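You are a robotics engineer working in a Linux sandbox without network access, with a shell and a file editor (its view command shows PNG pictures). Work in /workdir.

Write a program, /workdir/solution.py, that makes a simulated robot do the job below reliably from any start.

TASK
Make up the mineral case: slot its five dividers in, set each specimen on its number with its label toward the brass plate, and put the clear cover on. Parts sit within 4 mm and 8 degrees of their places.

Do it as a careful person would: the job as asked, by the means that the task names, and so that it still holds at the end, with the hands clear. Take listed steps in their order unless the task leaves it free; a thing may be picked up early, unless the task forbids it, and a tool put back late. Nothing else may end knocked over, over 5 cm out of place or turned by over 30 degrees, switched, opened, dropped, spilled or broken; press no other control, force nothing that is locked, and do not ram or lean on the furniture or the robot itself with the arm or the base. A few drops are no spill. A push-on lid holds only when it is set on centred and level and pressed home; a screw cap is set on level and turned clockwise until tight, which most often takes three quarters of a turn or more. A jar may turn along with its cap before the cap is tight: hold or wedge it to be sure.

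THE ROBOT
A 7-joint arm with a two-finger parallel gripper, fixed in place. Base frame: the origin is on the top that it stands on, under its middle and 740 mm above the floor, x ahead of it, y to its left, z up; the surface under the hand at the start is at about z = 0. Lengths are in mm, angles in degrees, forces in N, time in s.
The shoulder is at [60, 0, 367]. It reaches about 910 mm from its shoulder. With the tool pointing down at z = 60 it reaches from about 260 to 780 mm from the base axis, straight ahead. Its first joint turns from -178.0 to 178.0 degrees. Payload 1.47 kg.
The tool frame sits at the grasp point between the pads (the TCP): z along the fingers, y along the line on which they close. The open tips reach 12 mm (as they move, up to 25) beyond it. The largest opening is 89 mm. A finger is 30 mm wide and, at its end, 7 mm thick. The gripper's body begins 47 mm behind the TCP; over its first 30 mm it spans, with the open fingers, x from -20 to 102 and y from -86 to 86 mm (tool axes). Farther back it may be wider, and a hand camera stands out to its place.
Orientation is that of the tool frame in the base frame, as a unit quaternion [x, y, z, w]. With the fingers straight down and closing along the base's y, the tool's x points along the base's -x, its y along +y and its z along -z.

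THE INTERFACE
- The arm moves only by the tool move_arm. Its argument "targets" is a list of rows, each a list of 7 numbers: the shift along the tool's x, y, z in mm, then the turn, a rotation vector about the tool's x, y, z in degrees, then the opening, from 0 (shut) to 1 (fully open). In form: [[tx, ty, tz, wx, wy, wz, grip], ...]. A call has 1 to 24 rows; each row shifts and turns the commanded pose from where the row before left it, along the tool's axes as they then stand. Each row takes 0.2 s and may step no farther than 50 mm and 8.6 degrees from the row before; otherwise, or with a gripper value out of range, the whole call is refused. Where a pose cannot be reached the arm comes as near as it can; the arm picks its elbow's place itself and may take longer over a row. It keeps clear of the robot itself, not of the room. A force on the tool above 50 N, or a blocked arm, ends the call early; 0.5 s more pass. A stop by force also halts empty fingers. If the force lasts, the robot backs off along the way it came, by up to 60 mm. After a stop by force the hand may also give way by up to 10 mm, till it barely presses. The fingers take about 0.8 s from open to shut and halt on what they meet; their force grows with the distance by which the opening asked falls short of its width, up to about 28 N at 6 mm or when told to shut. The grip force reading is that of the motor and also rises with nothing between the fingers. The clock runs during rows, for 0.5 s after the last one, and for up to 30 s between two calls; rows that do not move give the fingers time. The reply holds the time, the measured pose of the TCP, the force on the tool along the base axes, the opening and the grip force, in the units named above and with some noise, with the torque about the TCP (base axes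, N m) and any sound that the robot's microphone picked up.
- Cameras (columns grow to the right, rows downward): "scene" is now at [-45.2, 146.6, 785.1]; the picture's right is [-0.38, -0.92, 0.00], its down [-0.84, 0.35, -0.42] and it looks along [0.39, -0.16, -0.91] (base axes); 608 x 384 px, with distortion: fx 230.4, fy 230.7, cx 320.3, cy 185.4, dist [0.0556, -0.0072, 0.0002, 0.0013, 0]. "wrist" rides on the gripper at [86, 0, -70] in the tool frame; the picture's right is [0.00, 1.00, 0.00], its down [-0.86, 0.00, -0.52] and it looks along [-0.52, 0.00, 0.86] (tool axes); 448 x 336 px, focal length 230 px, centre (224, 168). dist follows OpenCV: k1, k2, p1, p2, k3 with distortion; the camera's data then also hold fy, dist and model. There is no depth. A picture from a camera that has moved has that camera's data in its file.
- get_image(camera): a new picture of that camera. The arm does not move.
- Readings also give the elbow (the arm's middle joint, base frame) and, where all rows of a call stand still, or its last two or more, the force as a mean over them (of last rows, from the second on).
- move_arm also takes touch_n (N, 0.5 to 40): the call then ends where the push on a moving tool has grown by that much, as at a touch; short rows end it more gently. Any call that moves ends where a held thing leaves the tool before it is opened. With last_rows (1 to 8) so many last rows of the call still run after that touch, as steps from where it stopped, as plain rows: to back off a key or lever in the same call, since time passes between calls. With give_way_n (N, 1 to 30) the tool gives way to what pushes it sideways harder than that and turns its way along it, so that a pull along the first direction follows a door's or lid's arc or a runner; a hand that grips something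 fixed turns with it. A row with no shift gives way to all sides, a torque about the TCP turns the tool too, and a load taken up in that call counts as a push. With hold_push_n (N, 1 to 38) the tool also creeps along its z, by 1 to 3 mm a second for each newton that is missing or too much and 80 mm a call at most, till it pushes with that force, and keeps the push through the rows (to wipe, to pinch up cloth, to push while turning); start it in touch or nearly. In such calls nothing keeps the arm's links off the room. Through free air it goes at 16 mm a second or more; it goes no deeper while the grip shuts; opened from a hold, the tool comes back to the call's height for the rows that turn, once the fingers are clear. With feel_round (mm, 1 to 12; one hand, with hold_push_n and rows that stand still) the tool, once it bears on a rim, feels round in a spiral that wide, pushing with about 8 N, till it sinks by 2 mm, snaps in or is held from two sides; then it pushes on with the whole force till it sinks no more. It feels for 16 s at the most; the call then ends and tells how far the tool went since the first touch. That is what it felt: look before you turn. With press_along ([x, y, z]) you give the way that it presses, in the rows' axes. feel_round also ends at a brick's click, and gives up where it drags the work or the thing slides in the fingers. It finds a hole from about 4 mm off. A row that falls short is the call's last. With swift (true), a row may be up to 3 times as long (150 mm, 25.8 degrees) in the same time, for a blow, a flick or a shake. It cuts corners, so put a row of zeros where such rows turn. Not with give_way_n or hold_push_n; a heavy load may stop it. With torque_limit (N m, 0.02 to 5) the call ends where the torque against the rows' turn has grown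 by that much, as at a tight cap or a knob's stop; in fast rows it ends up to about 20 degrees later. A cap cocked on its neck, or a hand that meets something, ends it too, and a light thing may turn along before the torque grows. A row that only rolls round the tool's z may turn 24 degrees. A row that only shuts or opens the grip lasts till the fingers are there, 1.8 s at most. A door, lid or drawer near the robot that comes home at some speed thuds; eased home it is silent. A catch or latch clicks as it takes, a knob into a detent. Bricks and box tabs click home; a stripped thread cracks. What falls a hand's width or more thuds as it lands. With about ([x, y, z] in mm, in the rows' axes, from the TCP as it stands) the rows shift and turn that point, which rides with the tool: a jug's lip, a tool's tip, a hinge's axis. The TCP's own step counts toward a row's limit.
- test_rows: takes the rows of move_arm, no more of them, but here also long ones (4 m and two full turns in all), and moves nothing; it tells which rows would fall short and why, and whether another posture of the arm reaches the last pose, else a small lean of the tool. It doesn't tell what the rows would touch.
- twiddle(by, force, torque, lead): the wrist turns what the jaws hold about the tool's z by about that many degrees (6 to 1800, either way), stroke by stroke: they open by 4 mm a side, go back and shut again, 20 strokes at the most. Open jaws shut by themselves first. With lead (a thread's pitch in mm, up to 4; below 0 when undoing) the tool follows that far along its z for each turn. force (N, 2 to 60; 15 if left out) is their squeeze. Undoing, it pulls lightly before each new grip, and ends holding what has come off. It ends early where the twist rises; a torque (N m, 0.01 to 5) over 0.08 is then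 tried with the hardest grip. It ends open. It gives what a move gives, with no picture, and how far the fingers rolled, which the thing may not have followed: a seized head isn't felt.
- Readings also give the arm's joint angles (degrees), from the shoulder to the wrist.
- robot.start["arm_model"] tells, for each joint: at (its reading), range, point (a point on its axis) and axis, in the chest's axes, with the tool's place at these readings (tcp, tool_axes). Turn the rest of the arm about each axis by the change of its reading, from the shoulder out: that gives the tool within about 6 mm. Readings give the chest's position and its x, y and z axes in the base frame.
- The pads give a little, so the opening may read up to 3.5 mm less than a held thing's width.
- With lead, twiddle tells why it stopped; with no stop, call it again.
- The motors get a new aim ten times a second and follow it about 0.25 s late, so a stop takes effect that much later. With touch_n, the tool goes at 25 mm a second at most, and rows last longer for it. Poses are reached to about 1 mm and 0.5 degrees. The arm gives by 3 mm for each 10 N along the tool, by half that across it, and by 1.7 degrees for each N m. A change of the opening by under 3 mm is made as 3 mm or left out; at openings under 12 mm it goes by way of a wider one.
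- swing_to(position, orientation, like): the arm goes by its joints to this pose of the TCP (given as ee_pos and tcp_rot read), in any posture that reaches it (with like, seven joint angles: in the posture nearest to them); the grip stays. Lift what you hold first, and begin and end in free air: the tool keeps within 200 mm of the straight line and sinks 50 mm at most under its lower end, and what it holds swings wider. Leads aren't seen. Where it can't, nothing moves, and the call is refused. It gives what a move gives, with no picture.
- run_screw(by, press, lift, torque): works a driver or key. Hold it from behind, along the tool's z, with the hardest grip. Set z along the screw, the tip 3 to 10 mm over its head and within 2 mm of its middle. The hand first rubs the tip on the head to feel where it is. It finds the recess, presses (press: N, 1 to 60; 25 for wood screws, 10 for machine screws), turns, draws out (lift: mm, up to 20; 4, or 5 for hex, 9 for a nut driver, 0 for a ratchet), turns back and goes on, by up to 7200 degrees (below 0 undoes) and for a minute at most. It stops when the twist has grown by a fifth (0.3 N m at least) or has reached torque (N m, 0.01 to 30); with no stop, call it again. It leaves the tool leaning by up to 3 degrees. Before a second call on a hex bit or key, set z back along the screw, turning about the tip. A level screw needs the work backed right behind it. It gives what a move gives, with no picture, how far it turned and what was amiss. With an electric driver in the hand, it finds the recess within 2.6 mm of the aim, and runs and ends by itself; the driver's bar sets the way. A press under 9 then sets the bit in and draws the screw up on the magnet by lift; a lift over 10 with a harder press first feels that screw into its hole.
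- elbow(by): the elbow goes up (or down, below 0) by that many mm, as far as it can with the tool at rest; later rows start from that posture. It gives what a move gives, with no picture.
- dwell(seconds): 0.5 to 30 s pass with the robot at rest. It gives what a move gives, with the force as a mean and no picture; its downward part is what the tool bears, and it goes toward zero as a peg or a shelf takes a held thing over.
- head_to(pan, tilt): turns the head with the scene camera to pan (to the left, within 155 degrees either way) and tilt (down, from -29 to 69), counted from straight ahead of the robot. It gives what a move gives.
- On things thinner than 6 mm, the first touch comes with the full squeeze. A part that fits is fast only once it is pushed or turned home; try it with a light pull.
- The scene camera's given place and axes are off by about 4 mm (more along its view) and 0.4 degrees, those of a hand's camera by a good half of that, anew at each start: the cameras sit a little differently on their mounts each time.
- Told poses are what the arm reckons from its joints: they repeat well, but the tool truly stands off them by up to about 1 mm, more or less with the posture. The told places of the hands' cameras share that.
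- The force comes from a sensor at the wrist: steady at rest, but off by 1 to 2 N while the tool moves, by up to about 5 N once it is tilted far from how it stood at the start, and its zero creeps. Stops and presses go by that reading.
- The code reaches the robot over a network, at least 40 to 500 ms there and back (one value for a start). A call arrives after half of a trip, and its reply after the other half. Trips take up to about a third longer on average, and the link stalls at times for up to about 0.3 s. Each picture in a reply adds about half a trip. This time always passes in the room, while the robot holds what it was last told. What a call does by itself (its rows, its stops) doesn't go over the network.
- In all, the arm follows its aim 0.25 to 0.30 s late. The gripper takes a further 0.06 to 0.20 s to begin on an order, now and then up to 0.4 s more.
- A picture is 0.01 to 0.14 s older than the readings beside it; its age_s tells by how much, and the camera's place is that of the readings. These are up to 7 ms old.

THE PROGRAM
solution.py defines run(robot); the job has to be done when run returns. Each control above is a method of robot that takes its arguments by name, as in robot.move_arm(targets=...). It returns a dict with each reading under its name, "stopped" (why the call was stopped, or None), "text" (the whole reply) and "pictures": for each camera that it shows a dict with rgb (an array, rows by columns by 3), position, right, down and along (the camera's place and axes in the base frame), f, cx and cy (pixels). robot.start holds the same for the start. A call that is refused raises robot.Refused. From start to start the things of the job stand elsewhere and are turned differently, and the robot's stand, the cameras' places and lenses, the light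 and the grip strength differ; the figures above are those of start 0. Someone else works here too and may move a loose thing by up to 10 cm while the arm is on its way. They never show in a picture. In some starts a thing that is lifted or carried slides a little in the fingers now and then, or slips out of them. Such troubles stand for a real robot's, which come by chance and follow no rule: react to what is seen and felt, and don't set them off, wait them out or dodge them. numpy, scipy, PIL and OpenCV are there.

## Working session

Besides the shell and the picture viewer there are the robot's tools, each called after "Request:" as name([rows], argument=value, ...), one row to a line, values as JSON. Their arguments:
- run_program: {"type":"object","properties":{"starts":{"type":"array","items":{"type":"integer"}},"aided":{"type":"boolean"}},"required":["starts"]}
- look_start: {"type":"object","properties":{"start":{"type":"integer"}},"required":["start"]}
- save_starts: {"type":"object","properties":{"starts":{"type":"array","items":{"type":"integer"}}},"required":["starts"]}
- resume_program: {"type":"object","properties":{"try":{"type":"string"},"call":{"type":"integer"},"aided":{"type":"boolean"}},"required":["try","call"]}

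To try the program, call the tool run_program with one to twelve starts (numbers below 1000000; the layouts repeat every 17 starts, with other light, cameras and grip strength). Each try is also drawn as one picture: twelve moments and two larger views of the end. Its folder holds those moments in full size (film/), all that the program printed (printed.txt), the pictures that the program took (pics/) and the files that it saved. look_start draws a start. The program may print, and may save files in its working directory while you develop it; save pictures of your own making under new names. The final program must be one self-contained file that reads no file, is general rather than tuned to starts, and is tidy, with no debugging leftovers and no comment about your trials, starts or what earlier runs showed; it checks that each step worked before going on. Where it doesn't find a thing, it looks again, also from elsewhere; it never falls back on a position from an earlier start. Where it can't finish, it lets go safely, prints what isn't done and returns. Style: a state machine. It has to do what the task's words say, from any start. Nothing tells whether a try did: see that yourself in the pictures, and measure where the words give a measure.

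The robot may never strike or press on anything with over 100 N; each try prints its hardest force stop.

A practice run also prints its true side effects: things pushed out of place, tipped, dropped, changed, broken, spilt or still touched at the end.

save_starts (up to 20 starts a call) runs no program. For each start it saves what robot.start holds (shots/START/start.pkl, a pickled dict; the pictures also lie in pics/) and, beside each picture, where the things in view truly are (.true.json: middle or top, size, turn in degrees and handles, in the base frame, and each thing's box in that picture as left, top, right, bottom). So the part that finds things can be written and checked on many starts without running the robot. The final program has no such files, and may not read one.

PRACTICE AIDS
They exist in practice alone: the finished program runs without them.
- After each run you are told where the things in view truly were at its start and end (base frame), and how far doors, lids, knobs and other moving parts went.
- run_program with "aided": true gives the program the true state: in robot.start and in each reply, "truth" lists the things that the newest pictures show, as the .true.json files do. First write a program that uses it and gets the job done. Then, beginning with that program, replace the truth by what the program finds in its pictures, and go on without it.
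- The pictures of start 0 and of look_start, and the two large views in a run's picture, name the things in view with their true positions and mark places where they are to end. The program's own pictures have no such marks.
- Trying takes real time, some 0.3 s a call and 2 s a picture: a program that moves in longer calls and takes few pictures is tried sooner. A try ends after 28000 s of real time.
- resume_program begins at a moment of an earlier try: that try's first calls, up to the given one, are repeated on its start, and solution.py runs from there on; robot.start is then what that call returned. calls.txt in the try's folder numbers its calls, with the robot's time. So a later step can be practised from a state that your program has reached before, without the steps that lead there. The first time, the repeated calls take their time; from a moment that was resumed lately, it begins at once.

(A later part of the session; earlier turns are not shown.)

```bash
cd /workdir && cat src/c_see.py src/d_fit.py src/f_find.py
```

```text
# ---------------------------------------------------------------- pictures

# What the fingers hide in the hand camera's picture: boxes of x, y (from the pad's face) and z (from the tip).
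FINGER_BOXES = (((-16, -1, -14), (16, 8, 1)), ((-16, -1, -50), (16, 15, -11)), ((-18, -9, -75), (18, 24, -45)),
                ((-12, 0, -85), (12, 55, -55)))


def corners(low, high):
    return np.array([(x, y, z) for x in (low[0], high[0]) for y in (low[1], high[1]) for z in (low[2], high[2])], float)


class Picture:
    """A camera's picture with its pose; gap is the opening of the fingers in a hand camera's picture."""

    def __init__(self, data, mount=np.eye(4), gap=None):
        self.data, self.gap = data, gap
        right, along = unit(np.asarray(data['right'], float)), unit(np.asarray(data['along'], float))
        axes = Rotation.from_matrix(np.stack([right, data['down'], along], 1)).as_matrix()
        self.told = pose(axes, data['position'])
        self.mount = mount
        self.rgb = np.asarray(data['rgb'], np.float32)
        self.log = np.log(self.rgb + 6)
        self.free = np.ones(self.rgb.shape[:2], np.uint8)
        if gap is not None:
            for side in (1, -1):
                for low, high in FINGER_BOXES:
                    box = (corners(low, high) + (0, gap / 2, tip_reach(gap))) * (1, side, 1)
                    outline = self.pixels(apply(inv(CAMERA_IN_TOOL @ mount), box))
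                    cv2.fillConvexPoly(self.free, cv2.convexHull(np.int32(np.round(outline))), 0)
            self.free = cv2.erode(self.free, np.ones((5, 5), np.uint8))

    @property
    def camera(self):
        return self.told @ self.mount

    @property
    def eye(self):
        return self.camera[:3, 3]

    def pixels(self, local):
        """Pixel coordinates of points in the camera's own axes."""
        data = self.data
        depth = np.maximum(local[..., 2], 1.0)
        x, y = local[..., 0] / depth, local[..., 1] / depth
        if 'dist' in data:
            k1, k2, p1, p2, k3 = data['dist']
            r2 = np.minimum(x * x + y * y, 4)
            gain = 1 + r2 * (k1 + r2 * (k2 + r2 * k3))
            x, y = x * gain + 2 * p1 * x * y + p2 * (r2 + 2 * x * x), y * gain + p1 * (r2 + 2 * y * y) + 2 * p2 * x * y
        return np.stack([data['cx'] + data['f'] * x, data['cy'] + data.get('fy', data['f']) * y], -1) - 0.5

    def project(self, points):
        return self.pixels(apply(inv(self.camera), points))

    def sample(self, image, uv, border=cv2.BORDER_REPLICATE, method=cv2.INTER_LINEAR):
        flat = np.clip(uv.reshape(-1, uv.shape[-2], 2), -1e4, 1e4).astype(np.float32)
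        out = cv2.remap(image, flat[..., 0], flat[..., 1], method, borderMode=border)
        return out.reshape(uv.shape[:-1] + image.shape[2:])

    def shows(self, uv):
        return self.sample(self.free, uv, cv2.BORDER_CONSTANT) > 0

    def covers(self, points, room):
        """Which points are in plain view."""
        ahead = (points - self.eye) @ self.camera[:3, 2] > 30
        return ahead & self.shows(self.project(points)) & ~room.hidden(self.eye, points)

    def flatten(self, grid, room=None):
        """The logarithms of the colours at a grid of points, and which of the points are in view."""
        uv = self.project(grid)
        seen = self.shows(uv)
        if room is not None:
            seen &= ~room.hidden(self.eye, grid)
        return self.sample(self.log, uv), seen


def plane_grid(T, width, height, step):
    """Points in a pose's xy plane: columns run along its x, rows along its y."""
    x = (np.arange(int(width / step) | 1) - (int(width / step) | 1) // 2) * step
    y = (np.arange(int(height / step) | 1) - (int(height / step) | 1) // 2) * step
    return apply(T, np.stack(np.meshgrid(x, y, [0.0]), -1)[:, :, 0])


def oblong(x0, y0, x1, y1):
    return [(x0, y0), (x1, y0), (x1, y1), (x0, y1)]


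def circle(radius, count=12):
    return radius / np.cos(np.pi / count) * rot(2, np.arange(count) * 360 / count)[:, :2, 0]


def sides_of(outline, inside_higher=True):
    """The sides of an outline, each with the higher values to its left."""
    sides = list(zip(outline, np.roll(outline, -1, 0)))
    return sides if inside_higher else [side[::-1] for side in sides]


def slopes(channel, seen, blur, strong):
    """The direction in which a channel rises, of length near 1 at clear edges, as an image of x and y."""
    smooth = cv2.GaussianBlur(channel, (0, 0), blur)
    g = np.stack([cv2.Sobel(smooth, cv2.CV_32F, 1, 0), cv2.Sobel(smooth, cv2.CV_32F, 0, 1)], -1) / 8
    inner = cv2.erode(seen.astype(np.uint8), np.ones((5, 5), np.uint8))
    return g / np.sqrt((g ** 2).sum(-1, keepdims=True) + strong ** 2) * inner[..., None], inner


def outline_scores(slope, sides, yaw, step):
    """At every place, how well the channel rises to the left of these sides, turned by yaw (1 at best)."""
    turn = rot(2, yaw)[:2, :2]
    half = int(np.abs(np.reshape(sides, (-1, 2)) @ turn.T).max() / step) + 2
    kernel, count = np.zeros((2 * half + 1, 2 * half + 1, 2), np.float32), 0
    for a, b in np.array(sides, float):
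        n = int(np.linalg.norm(b - a) / step) + 1
        points = np.rint((a + (b - a) * (np.arange(n)[:, None] + 0.5) / n) @ turn.T / step).astype(int) + half
        np.add.at(kernel, (points[:, 1], points[:, 0]), turn @ unit(np.array([a[1] - b[1], b[0] - a[0]])))
        count += n
    return sum(cv2.filter2D(slope[..., k], -1, kernel[..., k] / count, borderType=cv2.BORDER_CONSTANT) for k in (0, 1))


def peaks(slope, sides, yaws, grid, least, spacing):
    """The places on a grid where an outline matches, best first: (score, pose)."""
    step = np.linalg.norm(grid[0, 1] - grid[0, 0])
    heading = np.degrees(np.arctan2(*(grid[0, 1] - grid[0, 0])[1::-1]))
    best, turn = np.full(grid.shape[:2], -1, np.float32), np.zeros(grid.shape[:2])
    for yaw in yaws:
        score = outline_scores(slope, sides, yaw, step)
        turn[score > best] = yaw
        best = np.maximum(best, score)
    tops = np.argwhere((best > least) & (best == ndimage.maximum_filter(best, 2 * int(spacing / step) + 1)))
    found = [(best[tuple(at)], upright(*grid[tuple(at)], heading + turn[tuple(at)])) for at in tops]
    return sorted(found, key=lambda peak: -peak[0])


# ---------------------------------------------------------------- fitting edge models to pictures

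BRIGHTER, DARKER, EITHER, UNSEEN = 1, -1, 0, 2     # how a thing or its top face stands out at an edge
UP = np.array([0.0, 0, 1])


def prism_edges(outline, bottom, top, silhouette, rim, corner=UNSEEN, foot=None):
    """Edges of an upright prism as (start, end, left face, right face, look as an outline, look between faces)."""
    edges, count = [], len(outline)
    points = np.c_[outline, np.zeros(count)]
    for k in range(count):
        a, b, c = points[k], points[(k + 1) % count], points[(k + 2) % count]
        side, following = unit(np.cross(b - a, UP)), unit(np.cross(c - b, UP))
        edges.append((a + top * UP, b + top * UP, UP, side, silhouette, rim))
        edges.append((a + bottom * UP, b + bottom * UP, side, -UP, silhouette if foot is None else foot, UNSEEN))
        edges.append((b + bottom * UP, b + top * UP, side, following, silhouette, corner))
    return edges


def patch_edges(outline, height, look):
    """Edges of a flat, level patch."""
    points = np.c_[outline, np.full(len(outline), height)]
    return [(a, b, UP, UP, UNSEEN, look) for a, b in zip(points, np.roll(points, -1, 0))]


class Shape:
    """A thing's edges, cut into short pieces, and the solid boxes (low, high) that can hide them."""

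    def __init__(self, edges, solids=(), piece=7.0, scale=1.0, contrast=0.07):
        self.contrast, rows = contrast, []
        for number, (a, b, *rest) in enumerate(edges):
            a, b = scale * np.asarray(a, float), scale * np.asarray(b, float)
            count = max(1, round(np.linalg.norm(b - a) / piece))
            rows += [(a + (b - a) * (k + 0.5) / count, (b - a) / count / 2, *rest, number) for k in range(count)]
        self.middle, self.half, self.left, self.right, self.outline, self.inner, self.edge = map(np.array, zip(*rows))
        self.solids = [scale * np.array(solid, float) for solid in solids]


def edge_evidence(shape, T, picture, pivot, spread, hiders):
    """Looks across every visible piece for steps in colour.

    Gives the pieces' numbers, their motion in pixels per unit of the pose, and the steps' places and strengths.
    """
    eye = apply(inv(T), picture.eye)
    sight = unit(eye - shape.middle)
    left, right = (sight * shape.left).sum(1), (sight * shape.right).sum(1)
    look = np.where((left > 0) & (right > 0), shape.inner, shape.outline)
    sign = np.where(left > 0, look, -look)
    middle, half = apply(T, shape.middle), shape.half @ T[:3, :3].T
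    visible = (np.maximum(left, right) > 0.03) & (look != UNSEEN)
    visible &= (middle - picture.eye) @ picture.camera[:3, 2] > 30
    lifted = middle + 0.6 * unit(picture.eye - middle)
    for box in [Box(T, *solid) for solid in shape.solids] + list(hiders):
        visible &= ~box.hides(picture.eye, lifted)
    centre = picture.project(middle)
    along = (picture.project(middle + half) - picture.project(middle - half)) / 2
    visible &= np.linalg.norm(along, axis=1) > 0.7
    visible &= picture.shows(centre[:, None] + along[:, None] * np.array([-0.8, 0.8])[:, None]).all(1)
    index = np.flatnonzero(visible)
    if not len(index):
        return index, np.zeros((0, 6)), np.zeros((0, 5)), np.zeros((0, 5))
    middle, centre, along, sign = middle[index], centre[index], along[index], sign[index]
    across = unit(along[:, ::-1] * (1, -1))
    axes = pivot[:3, :3].T[:, None]
    motion = np.concatenate([axes + 0 * middle, np.radians(1) * np.cross(axes, middle - pivot[:3, 3])])
    J = ((picture.project(middle + 0.1 * motion) - centre) * across).sum(-1).T / 0.1
    reach = np.clip(2.2 * np.linalg.norm(J * spread, axis=1).max(), 0, 36) + 4
    offsets = np.arange(-np.ceil(reach), np.ceil(reach) + 0.1, 0.5)
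    uv = (centre[:, None, None] + along[:, None, None] * np.linspace(-0.9, 0.9, 11)[:, None, None]
          + across[:, None, None] * offsets[:, None])
    profile = picture.sample(picture.rgb, uv, method=cv2.INTER_CUBIC).mean(1)
    slope = ndimage.gaussian_filter1d(profile, 1.2, axis=1, order=1, mode='nearest') * 2
    step = np.where(sign[:, None] == EITHER, np.sqrt((slope ** 2).mean(2)), sign[:, None] * slope.mean(2))
    contrast = step / (ndimage.gaussian_filter1d(profile.mean(2), 3, axis=1, mode='nearest') + 25)
    before, here, after = step[:, :-2], step[:, 1:-1], step[:, 2:]
    peak = (here > before) & (here >= after) & picture.shows(uv[:, 5, 1:-1])
    strength = np.where(peak, np.maximum(contrast[:, 1:-1], 0), 0)
    strength = strength ** 1.5 / (strength ** 1.5 + shape.contrast ** 1.5)
    place = offsets[1:-1] + 0.25 * (before - after) / np.minimum(before - 2 * here + after, -1e-6)
    best = np.argsort(-strength, axis=1)[:, :5]
    return index, J, np.take_along_axis(place, best, 1) * peak.any(), np.take_along_axis(strength, best, 1)


class Fit:
    """The pose at which a shape's edges agree best with pictures, near a guess.

    spread gives the guess's doubt along and about the pivot's axes. quality is the share of the visible
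    edges that were found, count the number of visible pieces, doubt what is left of the spread.
    """

    def __init__(self, shape, guess, pictures, spread, pivot=None, hiders=()):
        pivot = guess if pivot is None else pivot
        spread = np.maximum(np.asarray(spread, float), 1e-3)
        self.T, self.quality, self.count, self.move, self.doubt = guess, 0.0, 0, np.zeros(6), spread
        for starts, window in ((self.scattered, spread), (self.along_axes, spread), (None, np.minimum(spread, 0.6))):
            frame = pivot @ from_vector(self.move)
            found = [edge_evidence(shape, self.T, picture, frame, window, hiders) for picture in pictures]
            self.pieces, self.J, self.place, self.strength = (np.concatenate(part) for part in zip(*found))
            if len(self.J) < 4:
                return
            moves, blur = starts(spread) if starts else (np.zeros((1, 6)), 0.8)
            for width in np.geomspace(blur, 0.55, 6):
                agree = self.agreement(moves, width)
                share = agree / (agree.sum(-1, keepdims=True) + 0.12) / (0.6 * width + 0.1) ** 2
                normal = np.einsum('cp,pi,pj->cij', share.sum(-1), self.J, self.J) + np.diag(spread ** -2)
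                pull = (share * self.place).sum(-1) @ self.J - self.move / spread ** 2
                moves = np.linalg.solve(normal, pull[..., None])[..., 0]
            agree = self.agreement(moves, 0.75).max(-1)
            best = np.argmax(agree.sum(-1) - 0.1 * (((self.move + moves) / spread) ** 2).sum(1))
            self.move = self.move + moves[best]
            self.T = pivot @ from_vector(self.move) @ inv(pivot) @ guess
        self.agree = agree[best]
        self.quality, self.count = self.agree.mean(), len(self.J)
        self.doubt = np.sqrt(np.diag(np.linalg.inv(normal[best])))

    def agreement(self, moves, width):
        return self.strength * np.exp(-0.5 * ((self.place - (moves @ self.J.T)[..., None]) / width) ** 2)

    def most_promising(self, moves, blur):
        offsets = np.arange(-45, 45.1, 0.25)
        table = (self.strength[:, None] * np.exp(-0.5 * ((self.place[:, None] - offsets[:, None]) / blur) ** 2)).max(-1)
        column = np.clip(np.rint((moves @ self.J.T + 45) * 4).astype(int), 0, len(offsets) - 1)
        score = table[np.arange(len(self.J)), column].sum(1)
        return np.vstack([np.zeros(6), moves[np.argsort(-score)[:24]]]), blur

    def scattered(self, spread):
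        """Starting moves picked from random ones, and how far off they may still be in pixels."""
        reach = np.sqrt(((self.J * spread) ** 2).mean(0))
        blur = np.clip((np.prod(np.maximum(reach, 1)) / 40) ** (1 / max((reach > 1).sum(), 1)), 1.0, 3.5)
        return self.most_promising(np.random.default_rng(1).normal(size=(2000, 6)) * spread, blur)

    def along_axes(self, spread):
        """Starting moves along each axis alone, which find the few edges that fix it."""
        reach = np.abs(self.J * spread).max(0)
        moves = [np.eye(6)[k] * (step * spread[k] - self.move[k]) for k in np.flatnonzero(reach > 0.5)
                 for step in np.linspace(-2.5, 2.5, int(min(reach[k], 14) * 3) + 2)]
        return np.array([np.zeros(6)] + moves), 1.0


# ---------------------------------------------------------------- finding things

MAT = (-450, -170, 450, 170)


def find_bench(pictures):
    """The bench's frame from the outline of its mat, which is bluer than the wood around it: (score, pose)."""
    step = 8.0
    grid = plane_grid(upright(300, 0, -4), 1700, 2100, step)
    total, count = 0, 0
    for picture in pictures:
        colour, seen = picture.flatten(grid)
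        seen &= ~PLATE.hides(picture.eye, grid)
        slope, inner = slopes(colour[..., 2] - colour[..., 0], seen, 1.0, 0.04)
        total, count = total + slope, count + inner
    slope = (total / np.maximum(count, 1)[..., None]).astype(np.float32)
    sides = sides_of(oblong(*MAT))
    sides[2:3] = [((450, 170), (210, 170)), ((-210, 170), (-450, 170))]

    def best_at(yaw):
        robot = -grid @ rot(2, yaw)
        allowed = (np.abs(robot[..., 0]) < WALL_SIDE - 80) & (robot[..., 1] < -150) & (robot[..., 1] > BENCH_FRONT - 80)
        score = np.where(allowed, outline_scores(slope, sides, yaw, step), -1)
        at = np.unravel_index(np.argmax(score), score.shape)
        return score[at], yaw, at

    _, yaw, _ = max(map(best_at, np.arange(-180, 180, 2.5)))
    score, yaw, at = max(map(best_at, yaw + np.arange(-2, 2.1, 0.5)))
    return score, upright(*grid[at], yaw)


def leaflet_middle(room, pictures):
    """How far along the bench the leaflet stands, by where its pale paper begins and ends."""
    step, band, width = 4, 7, 100
    grid = plane_grid(room.bench @ upright(0, LEAFLET_FOOT, 0) @ pose(rot(0, LEAFLET_SLOPE)) @ pose(p=(0, 60, 0)), 800, 70, step)
    total, count = 0, 0
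    for picture in pictures:
        colour, seen = picture.flatten(grid)
        pale, seen = np.percentile(colour.min(-1), 65, axis=0), seen.mean(0) > 0.7
        seen = ndimage.minimum_filter1d(seen, 2 * band + 1)
        rise = ndimage.correlate1d(pale, np.r_[-np.ones(band), 0, np.ones(band)] / band, mode='nearest')
        total, count = total + np.clip(rise, -0.8, 0.8) * seen, count + seen
    rise = total / np.maximum(count, 1)
    score = ndimage.maximum_filter1d(rise, 7)[:-width] + ndimage.maximum_filter1d(-rise, 7)[width:]
    return (np.argmax(ndimage.gaussian_filter1d(score, 2)) - len(score) // 2) * step


def fit_room(room, pictures):
    """Sets the bench and the leaflet by their edges in pictures; returns the quality of the bench's fit."""
    mat = Shape(patch_edges(oblong(*MAT), 0, EITHER), (), 25)
    bench = Fit(mat, room.bench, pictures, (12, 12, 0, 0, 0, 1.5), hiders=(PLATE, COLUMN, room.leaflet))
    room.bench, fits = bench.T, []
    foot = room.bench @ upright(leaflet_middle(room, pictures), LEAFLET_FOOT, 0)
    for width in range(380, 421, 8):
        rise = LEAFLET_RATIO * width * rot(0, LEAFLET_SLOPE)[:, 1]
        left, right = np.array([(-width / 2, 0, 0), (width / 2, 0, 0)])
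        board = Shape([(a, b, UP, UP, UNSEEN, BRIGHTER) for a, b in
                       ((left + 0.6 * rise, left), (left, right), (right, right + 0.6 * rise))], (), 20, contrast=0.12)
        for yaw in (-4, 0, 4):
            fit = Fit(board, foot @ upright(0, 0, 0, yaw), pictures, (8, 10, 0, 0, 0, 1.5))
            fits.append((fit.quality, width, fit.T))
    _, width, foot = max(fits, key=lambda fit: fit[0])
    log('leaflet', _, width, (inv(room.bench) @ foot)[:2, 3], yaw_of(inv(room.bench) @ foot), leaflet_middle(room, pictures))
    room.set_leaflet(foot, width + 6)
    return bench.quality


def bench_grid(room, picture, height, step, reach):
    """A level grid over the part of the bench within reach of the spot that a picture looks at."""
    sight = picture.camera[:3, :3] @ (0, -0.1, 1)
    spot = picture.eye + sight * (room.table - picture.eye[2]) / min(sight[2], -0.3)
    u, v, _ = apply(inv(room.bench), spot)
    low = np.maximum((u - reach, v - reach), (-WALL_SIDE - 20, BENCH_FRONT - 20))
    high = np.maximum(np.minimum((u + reach, v + reach), (WALL_SIDE + 20, WALL_BACK + 20)), low + 100)
    return plane_grid(room.bench @ upright(*(low + high) / 2, height), *(high - low), step)


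def candidates(kind, room, picture):
    """Rough poses at which a picture may show a part of a kind, best first: (score, pose)."""
    distance = picture.eye[2] - room.table
    height = {'case': FLOOR, 'specimen': BASE_HEIGHT, 'cover': KNOB_TOP}.get(kind, DIVIDER_HEIGHT)
    step = np.clip(distance / 300, 1.0, 1.5) * (2 if kind == 'case' else 1)
    grid = bench_grid(room, picture, height, step, distance + 30)
    colour, seen = picture.flatten(grid, room)
    seen &= room.on_bench(grid, -15)
    light = colour.mean(2)
    if kind == 'case':
        sides = sides_of(oblong(*PLINTH), False) + sides_of(oblong(*WELL))
        found = peaks(slopes(light, seen, 1.3, 0.03)[0], sides, range(0, 360, 3), grid, 0.15, 60)
    elif kind == 'specimen':
        h = BASE_HALF
        sides = sides_of(oblong(*LABEL)) + [((h, -8), (h, h))[::-1], ((h, h), (-h, h))[::-1], ((-h, h), (-h, -8))[::-1]]
        sides += [((19, -10), (-19, -10))]
        found = peaks(slopes(light, seen, 1.0, 0.1)[0], sides, range(0, 360, 10), grid, 0.25, 14)
    elif kind == 'cover':
        yellow = (colour[..., 0] + colour[..., 1]) / 2 - colour[..., 2]
        found = peaks(slopes(yellow, seen, 1.0, 0.08)[0], sides_of(circle(KNOB_RADIUS)), [0], grid, 0.4, 14)
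    else:
        half, t = HALF_LENGTH[kind], 2.0
        sides = sides_of(oblong(-half, -t, half, t))
        for end in (-half - 18, half + 3):
            sides += sides_of(oblong(end, -t, end + 15, t), False)[::2]
        warm = light + 0.5 * (colour[..., 0] - colour[..., 2])
        found = peaks(slopes(warm, seen, 0.8, 0.05)[0], sides, np.arange(0, 180, 140 / half), grid, 0.25, 8)
    return [(score, raised(T, -height)) for score, T in found]


def digit_spots(picture, case):
    """Where the centres of the digits on the case's floor lie in a picture: {index: pixel}."""
    step = 0.4
    grid = plane_grid(raised(case, FLOOR), 260, 116, step)
    uv = picture.project(grid)
    light = picture.sample(picture.rgb.mean(2), uv)
    paper = cv2.morphologyEx(cv2.GaussianBlur(light, (0, 0), 2), cv2.MORPH_CLOSE,
                             cv2.getStructuringElement(cv2.MORPH_ELLIPSE, (35, 35)))
    ink = 1 - light / (paper + 1)
    unseen = ~picture.shows(uv) | PLATE.hides(picture.eye, grid)
    _, labels, stats, centres = cv2.connectedComponentsWithStats(((ink > 0.3) | unseen).astype(np.uint8))
    places, area = (centres - (np.array(ink.shape[::-1]) - 1) / 2) * step, stats[:, 4] * step ** 2
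    digit_like = (area > 40) & (area < 420) & (stats[:, 2:4].max(1) * step < 36)
    spots = {}
    for index, place in enumerate(DIGITS):
        blobs = np.flatnonzero(digit_like & (np.abs(places - place).max(1) < 15))
        if 1 <= len(blobs) <= (2 if index == 9 else 1) and area[blobs].sum() > 110:
            mask = cv2.dilate(np.isin(labels, blobs).astype(np.uint8), np.ones((7, 7))) > 0
            weight = np.clip((ink / np.percentile(ink[mask], 85) - 0.15) / 0.85, 0, 1) * mask
            centre = (grid * weight[..., None]).sum((0, 1)) / weight.sum()
            if not unseen[mask].any() and np.linalg.norm(apply(inv(case), centre)[:2] - place) < 9:
                spots[index] = picture.project(centre)
    return spots


def digit_outlines(pictures, case, scale):
    """The outlines of the digits on the case's floor, with the ink to their left."""
    step = 0.25
    grid = plane_grid(raised(case, FLOOR), 224 * scale, 80 * scale, step * scale)
    inks = []
    for picture in pictures:
        uv = picture.project(grid)
        light = picture.sample(picture.rgb.mean(2), uv, method=cv2.INTER_CUBIC)
        paper = cv2.morphologyEx(cv2.GaussianBlur(light, (0, 0), 3), cv2.MORPH_CLOSE, np.ones((45, 45)))
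        inks.append(np.ma.array(1 - light / (paper + 1), mask=~picture.shows(uv) | PLATE.hides(picture.eye, grid)))
    ink = np.ma.median(np.ma.stack(inks), axis=0).filled(0)
    contours, _ = cv2.findContours(np.uint8(ink > 0.47 * np.percentile(ink, 97)), cv2.RETR_LIST, cv2.CHAIN_APPROX_NONE)
    return [(cv2.approxPolyDP(contour, 1.4, True)[::-1, 0] - (np.array(ink.shape[::-1]) - 1) / 2) * step
            for contour in contours if 20 < cv2.contourArea(contour) * step ** 2 < 700]


def calibrate(pictures, case, table=None):
    """The camera's true seat on the hand, the case's pose and its scale from the digits in several pictures.

    table is the table's height if that has been felt. Gives (mount, case, scale, typical miss in pixels).
    """
    views = [(picture, digit_spots(picture, case)) for picture in pictures]
    views = [(picture, list(spots), np.array(list(spots.values()))) for picture, spots in views if len(spots) >= 5]
    if len(views) < 2:
        return None
    digits = np.c_[DIGITS, np.full(10, FLOOR)]
    doubt = np.r_[2.5, 2.5, 4, 0.25, 0.25, 0.25, 20, 20, 8, 5, 0.03, np.tile([0.3] * 3 + [0.03] * 3, len(views))]

    def misses(x):
        points = apply(case @ upright(*x[6:10]), digits * (1 + x[10]))
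        return np.concatenate([picture.pixels(apply(inv(picture.told @ from_vector(x[:6]) @ from_vector(own)),
                                                    points[index])) - spots
                               for (picture, index, spots), own in zip(views, x[11:].reshape(-1, 6))]).ravel()

    def residuals(x):
        felt = 0 if table is None else (case[2, 3] + x[8] - table) / 0.3
        return np.r_[misses(x) / 0.08, x / doubt, felt]

    x = least_squares(residuals, np.zeros(len(doubt)), loss='soft_l1', x_scale=doubt).x
    return from_vector(x[:6]), case @ upright(*x[6:10]), 1 + x[10], np.median(np.abs(misses(x)))


def likeness(picture, T, scale):
    """How like each mineral the specimen at a pose looks, by its label's text and its crystal's colour."""
    grid = plane_grid(T @ pose(p=(0, LABEL_Y * scale, BASE_HEIGHT * scale)), 37.6 * scale, 7.2 * scale, 0.25 * scale)
    uv = picture.project(grid)
    crystal = Box(T, *slab((-11, -4, 11, 14), BASE_HEIGHT, 34))
    seen = picture.shows(uv) & ~crystal.hides(picture.eye, grid) & ~PLATE.hides(picture.eye, grid)
    if seen.mean() < 0.6:
        return np.zeros(len(MINERALS))
    label = picture.sample(picture.rgb, uv)
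    light = cv2.GaussianBlur(label.mean(2), (0, 0), 1.5)
    lit = cv2.GaussianBlur(cv2.morphologyEx(light, cv2.MORPH_CLOSE, np.ones((29, 17))), (0, 0), 4)
    ink, weight = (cv2.resize(np.float32(image), (38, 3), interpolation=cv2.INTER_AREA) for image in (-light / (lit + 4), seen))
    prints = np.concatenate([ink[None], np.array([list(text) for _, _, text in MINERALS], float).reshape(-1, 3, 38)])
    weight = (weight > 0.9) + 1e-6
    trend = ndimage.gaussian_filter1d(prints * weight, 5, mode='nearest') / ndimage.gaussian_filter1d(weight, 5, mode='nearest')
    prints = unit(((prints - trend) * weight).reshape(len(prints), -1) + 1e-9)
    body = picture.sample(picture.rgb, picture.project(plane_grid(T @ pose(p=(0, CRYSTAL_Y, 30)), 10, 8, 1)))
    red, green, blue = np.log((np.median(body.reshape(-1, 3), 0) + 4) / (np.percentile(label[seen], 80, axis=0) + 4))
    off = (np.array([red - green, green - blue, (red + green + blue) / 3]) - [tint for _, tint, _ in MINERALS]) / (0.12, 0.12, 0.5)
    return prints[1:] @ prints[0] * seen.mean() ** 0.5 - 0.06 * np.minimum(np.linalg.norm(off, axis=1), 5)


def clear_best(scores):
    """The number (from 0) of the mineral that these likenesses name; None if in doubt."""
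    second, best = np.sort(scores)[-2:]
    return int(np.argmax(scores)) if best > 0.42 and best - second > 0.17 else None


def ends_sharply(pictures, kind, T, scale):
    """Whether a divider's bright top runs its whole length and no farther, as far as that can be seen."""
    half = HALF_LENGTH[kind] * scale
    stretches = [(a, a + 0.4 * half) for a in half * np.array([-0.95, -0.5, 0.1, 0.55])]
    stretches += [(-half - 14, -half - 3), (half + 3, half + 14)]
    for picture in pictures:
        grid = np.array([[[(x, y, DIVIDER_HEIGHT * scale) for x in np.linspace(*stretch, 9)] for y in (-4, 0, 4)]
                         for stretch in stretches])
        colour, seen = picture.flatten(apply(T, grid))
        warm = np.median(colour.mean(-1) + 0.5 * (colour[..., 0] - colour[..., 2]), axis=-1)
        ridge, seen = warm[:, 1] - np.maximum(warm[:, 0], warm[:, 2]), seen.all((1, 2))
        if seen[:4].any():
            typical = np.median(ridge[:4][seen[:4]])
            if (ridge[:4][seen[:4]] < 0.2 * typical).any() or (ridge[4:][seen[4:]] > 0.6 * typical).any():
                return False
    return True
```

```bash
cd /workdir && cat src/g_plan.py src/m_arm.py
```

```text
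# ---------------------------------------------------------------- choosing views and grips

FINGER_HALF = 15.0
CARRY_HEIGHT = 58.0     # of a carried part's underside above the table
STAND_OFF = 55.0        # how far the hand waits behind a grip, with the part in view


def viewpoints(room, target, distance, gap, leans, yaws, near):
    """Postures from which the hand camera sees a point from this distance, easiest first: (cost, angles)."""
    sight = CAMERA_IN_TOOL[:3, :3] @ unit(np.array([0, -0.1, 1]))
    around = target + 28 * np.array([(1, 0, 0), (-1, 0, 0), (0, 1, 0), (0, -1, 0)])
    found = []
    for rank, lean in enumerate(leans):
        for yaw in yaws:
            R = tool_down(yaw, lean)
            eye = target - distance * R @ sight
            T = pose(R, eye - R @ CAMERA_IN_TOOL[:3, 3])
            if room.clearance_at(T, gap, 12) > 6 and not room.hidden(eye, around).any():
                best = room.posture([T], near)
                if best is not None:
                    found.append((best[0] + 0.6 * rank, best[1]))
    return sorted(found, key=lambda view: view[0])


class Grip:
    """A way to hold a part: the tool's pose in the part's frame, the width pinched, and a cost.

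    The fingers' lowest corner is at the height given, and their ends pass through the upright line at place;
    they should do so below firm. early is how far above its seat the part is let go, to spare the dividers.
    """

    def __init__(self, place, yaw, lean, lowest, width, cost, firm=np.inf, early=0.0):
        R = tool_down(yaw, lean)
        from_corner = FINGER_HALF if width < 5 else max(6.0, FINGER_HALF - abs(lean) / 4)
        crossing = np.array([*place, lowest + from_corner * abs(R[2, 0])])
        tip = crossing + np.sign(lean) * (FINGER_HALF - from_corner) * R[:, 0]
        self.T = pose(R, tip - tip_reach(width) * R[:, 2])
        self.width, self.lean, self.early = width, lean, early
        self.cost = cost + (lean / 17) ** 2 + 2 * max(0, crossing[2] - firm)
        self.name = (place, yaw, lean, lowest)

    @property
    def opening(self):
        """The opening with which the fingers come down around the part."""
        return self.width + (11 if self.width < 5 else 14)

    @property
    def release(self):
        return max(self.width + 6, 12.5)


def grips(part, rough=False):
    """The ways to hold a part, best first; rough adds some that will do to fetch a specimen from a tight spot."""
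    leans = (0, 10, -10, 20, -20, 30, -30, 40, -40, 50, -50, 60, -60)
    if part.kind == 'specimen':
        _, firm, pinches = CRYSTALS[part.number]
        low, high = BASE_HEIGHT + 3, DIVIDER_HEIGHT + 1.7
        ways = [((0, CRYSTAL_Y), yaw + turn, lean, lowest, width, cost + extra, firm, early)
                for yaw, width, cost in pinches for turn in (0, 180) for lean in leans
                for lowest, early, extra in ((low, 0, 0), (high, 0, 0.5), (high - 3, 3, 1.2), (low, high - low, 2.2))]
        if rough:
            ways += [((0, CRYSTAL_Y), yaw + 0.5, lean, BASE_HEIGHT + 3, 28, 5) for yaw in range(0, 360, 15)
                     for lean in leans + (70,)]
    elif part.kind == 'cover':
        ways = [((0, 0), yaw, lean, COVER_TOP + 3, 2 * KNOB_RADIUS, 0.3 * (yaw % 90 > 0))
                for yaw in range(0, 360, 30) for lean in leans[:9]]
    else:
        places = (0, 12, -12, 24, -24) if part.kind == 'short' else (0, PITCH, -PITCH, 2 * PITCH, -2 * PITCH)
        ways = [((x, 0), yaw, lean, lowest, 2 * DIVIDER_HALF, 3 * (x / places[3]) ** 2 + extra)
                for x in places for yaw in (0, 180) for lean in leans[:9]
                for lowest, extra in ((8, abs(lean) / 12), (3.5, 1.0)) if lowest < 5 or abs(lean) < 25]
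    return sorted((Grip(*way) for way in ways), key=lambda grip: grip.cost)


def backed(T, distance):
    return T @ pose(p=(0, 0, -distance))


def all_clear(room, poses, gap, margin, ignore=(), load=None):
    """Whether the hand can go straight through these poses."""
    way = [between(A, B, share) for A, B in zip(poses, poses[1:]) for share in (0, 0.15, 0.4, 0.7)] + poses[-1:]
    way = np.array(way)
    return room.hand_clearance(way[:, :3, :3], way[:, :3, 3], gap, margin, ignore, load).min() > 0


class Reach:
    """The hand's way to a grip or a seat and out again: its poses and the arm's posture at the first."""

    def __init__(self, poses, cost, q):
        self.poses, self.cost, self.q = poses, cost, q


def reach_to_take(room, part, at, grip, near):
    """How to come to a part that stands at a pose, and lift it; None if that can't be done."""
    T = at @ grip.T
    before = backed(T, STAND_OFF)
    if not all_clear(room, [before, T], grip.opening, 1.5, (part,)):
        return None
    load = apply(inv(grip.T), part.underside())
    rise = room.table + CARRY_HEIGHT - at[2, 3]
    slanted = [[raised(T, up), backed(raised(T, up), back)] for up in (14, 5) for back in (45, 90)]
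    for lift in [[raised(T, rise)]] + slanted:
        if all_clear(room, [T] + lift, grip.width, 1.5, (part,)) and all_clear(room, lift, grip.width, 4, (part,), load):
            best = room.posture([before, T] + lift, near)
            if best is not None:
                return Reach([before, T] + lift, best[0] + len(lift) - 1, best[1])
    return None


def reach_to_set(room, part, at, hold, grip, near):
    """How to lower a part, held with the tool at hold in its frame, to a pose; None if that can't be done."""
    at = raised(at, grip.early)
    T = at @ hold
    for height in (CARRY_HEIGHT, CARRY_HEIGHT - 14):
        above = raised(T, room.table + height + 6 * (part.kind == 'cover') - at[2, 3])
        if (all_clear(room, [above, T], grip.release, 0.3, (part,))
                and all_clear(room, [above], grip.width, 6, (part,), apply(inv(hold), part.underside()))):
            best = room.posture([above, T], near)
            if best is not None:
                return Reach([above, T], *best)
    return None


def turned_seats(part, seat):
    """The poses in which a part fits its seat: all but the specimens go in either way round."""
    return [seat] if part.kind == 'specimen' else [seat, seat @ upright(0, 0, 0, 180)]


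class Plan:
    def __init__(self, cost, grip, take, goal, final):
        self.cost, self.grip, self.take, self.goal, self.final = cost, grip, take, goal, final


def direct_plan(room, part, at, seat, near):
    """The easiest single grip that brings a part from a pose to its seat, or None."""
    best = None
    for grip in grips(part):
        if best is not None and grip.cost + 1 > best.cost:
            break
        if at is part.T and grip.name in part.shunned:
            continue
        take = reach_to_take(room, part, at, grip, near)
        for goal in turned_seats(part, seat) if take else ():
            put = reach_to_set(room, part, goal, grip.T, grip, take.q)
            if put is not None and (best is None or grip.cost + take.cost + put.cost < best.cost):
                best = Plan(grip.cost + take.cost + put.cost, grip, take, goal, True)
    return best


def free_spots(room, part, near):
    """Places on the bench with room to set a part down and take it again, nearest to a pose first."""
    grid = plane_grid(room.bench, 1100, 700, 30).reshape(-1, 3)
    size = np.linalg.norm(part.slabs()[0][1][:2])
    radius = np.linalg.norm(grid[:, :2] - SHOULDER[:2], axis=1)
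    spare = np.full(len(grid), np.inf)
    for box in [boxes[0] for name, boxes in room.things.items() if name is not part] + room.stands:
        spare = np.minimum(spare, box.distance(grid))
    good = room.on_bench(grid, 100) & (radius > 300) & (radius < 600) & (spare > min(size, 70) + 28)
    cost = np.linalg.norm(grid - near[:3, 3], axis=1) + 2 * np.abs(radius - 430) - 3 * np.minimum(spare, size + 60)
    spots = []
    for spot in grid[good][np.argsort(cost[good])]:
        if all(np.linalg.norm(spot - other) > 70 for other in spots):
            spots.append(spot)
    return spots


def resting_poses(room, part, hold, grip, near_pose, near):
    """Free poses on the bench at which a held part can be set down."""
    for spot in free_spots(room, part, near_pose)[:5]:
        found = []
        for yaw in range(0, 360, 30):
            at = upright(*spot, yaw)
            if room.things_distance(apply(at, part.underside()) + 14 * UP, (part,)).min() > 13:
                put = reach_to_set(room, part, at, hold, grip, near)
                if put is not None:
                    found.append((put.cost, yaw, at))
        yield from (at for *_, at in sorted(found, key=lambda rest: rest[:2])[:3])


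def make_plan(room, part, seat, near):
    """A plan that brings a part to its seat, or else to a spot from which a second grip does; or None."""
    direct = direct_plan(room, part, part.T, seat, near)
    if direct is not None and direct.cost < 14:
        return direct
    takes = []
    for grip in grips(part, rough=True):
        if takes and grip.cost > min(take[0] for take in takes):
            break
        take = None if grip.name in part.shunned else reach_to_take(room, part, part.T, grip, near)
        if take is not None:
            takes.append((grip.cost + take.cost, grip, take))
    if takes:
        cost, grip, take = min(takes, key=lambda option: option[0])
        for at, _ in zip(resting_poses(room, part, grip.T, grip, part.T, take.q), range(4)):
            second = direct_plan(room, part, at, seat, near)
            if second is not None and (direct is None or second.cost + 5 < direct.cost):
                return Plan(cost + second.cost, grip, take, at, False)
    return direct


# ---------------------------------------------------------------- moving the arm


class Setback(Exception):
    """A step did not work out; the state machine looks again and retries."""


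class Arm:
    """The robot's arm with its latest readings."""

    def __init__(self, robot):
        self.robot = robot
        self.mount = np.eye(4)
        self.grip = 1.0
        self.read(robot.start)

    def read(self, reply):
        self.T = pose(Rotation.from_quat(reply['tcp_rot']).as_matrix(), reply['ee_pos'])
        self.q = np.array(reply['joint angles'], float)
        self.gap = float(reply['finger_gap'])
        self.force = np.array(reply['wrist_force'], float)
        self.torque = np.array(reply['wrist_torque'], float)
        self.stopped = reply['stopped']

    def picture(self):
        return Picture(self.robot.get_image(camera='wrist')['pictures']['wrist'], self.mount, self.gap)

    def rest(self):
        self.read(self.robot.dwell(seconds=0.5))

    def swing(self, q):
        """Goes straight in the joints to a posture; False if the robot refuses."""
        T = tool_pose(q)
        try:
            self.read(self.robot.swing_to(position=T[:3, 3].tolist(), like=q.tolist(),
                                          orientation=Rotation.from_matrix(T[:3, :3]).as_quat().tolist()))
        except self.robot.Refused:
            log('refused', self.q, q)
            return False
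        if self.stopped:
            raise Setback(self.stopped)
        return True

    def travel(self, room, goal, load=None):
        """Goes to a posture by a free way; False if there is none."""
        for variant in range(2):
            way = room.route(self.q, goal, self.gap, load, variant)
            if way is None:
                log('no route', self.q, goal)
                return False
            if all(self.swing(q) for q in way):
                return True
        return False

    def rows(self, T, step, turn):
        """Rows that lead straight from the present pose to T."""
        move = inv(self.T) @ T
        spin = turn_of(move)
        count = int(np.ceil(max(np.linalg.norm(move[:3, 3]) / step, np.linalg.norm(spin) / turn, 1e-3)))
        back = Rotation.from_rotvec(-np.outer(np.arange(count) / count, spin), degrees=True)
        return [[*shift, *(spin / count).tolist(), self.grip] for shift in back.apply(move[:3, 3] / count).tolist()]

    def feel(self, T, force, step=4.0):
        """Goes straight towards T until the push grows by force; returns whether it met something."""
        rows = self.rows(T, step, 2.0)
        for first in range(0, len(rows), 24):
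            self.read(self.robot.move_arm(targets=rows[first:first + 24], touch_n=force))
            if self.stopped:
                return True
        return False

    def line(self, T, step=20.0):
        """Goes straight to T."""
        rows = self.rows(T, step, 5.0)
        for first in range(0, len(rows), 24):
            self.read(self.robot.move_arm(targets=rows[first:first + 24]))
            if self.stopped:
                raise Setback(self.stopped)

    def trim(self, T):
        """Steers out what is left between the measured pose and T."""
        for _ in range(3):
            if apart(self.T, T) < 0.3 and np.abs(turn_of(inv(self.T) @ T)).max() < 0.2:
                break
            self.line(T)

    def open_to(self, gap):
        self.grip = float(np.clip(gap / FULL_OPENING, 0, 1))
        self.read(self.robot.move_arm(targets=[[0, 0, 0, 0, 0, 0, self.grip]]))
```

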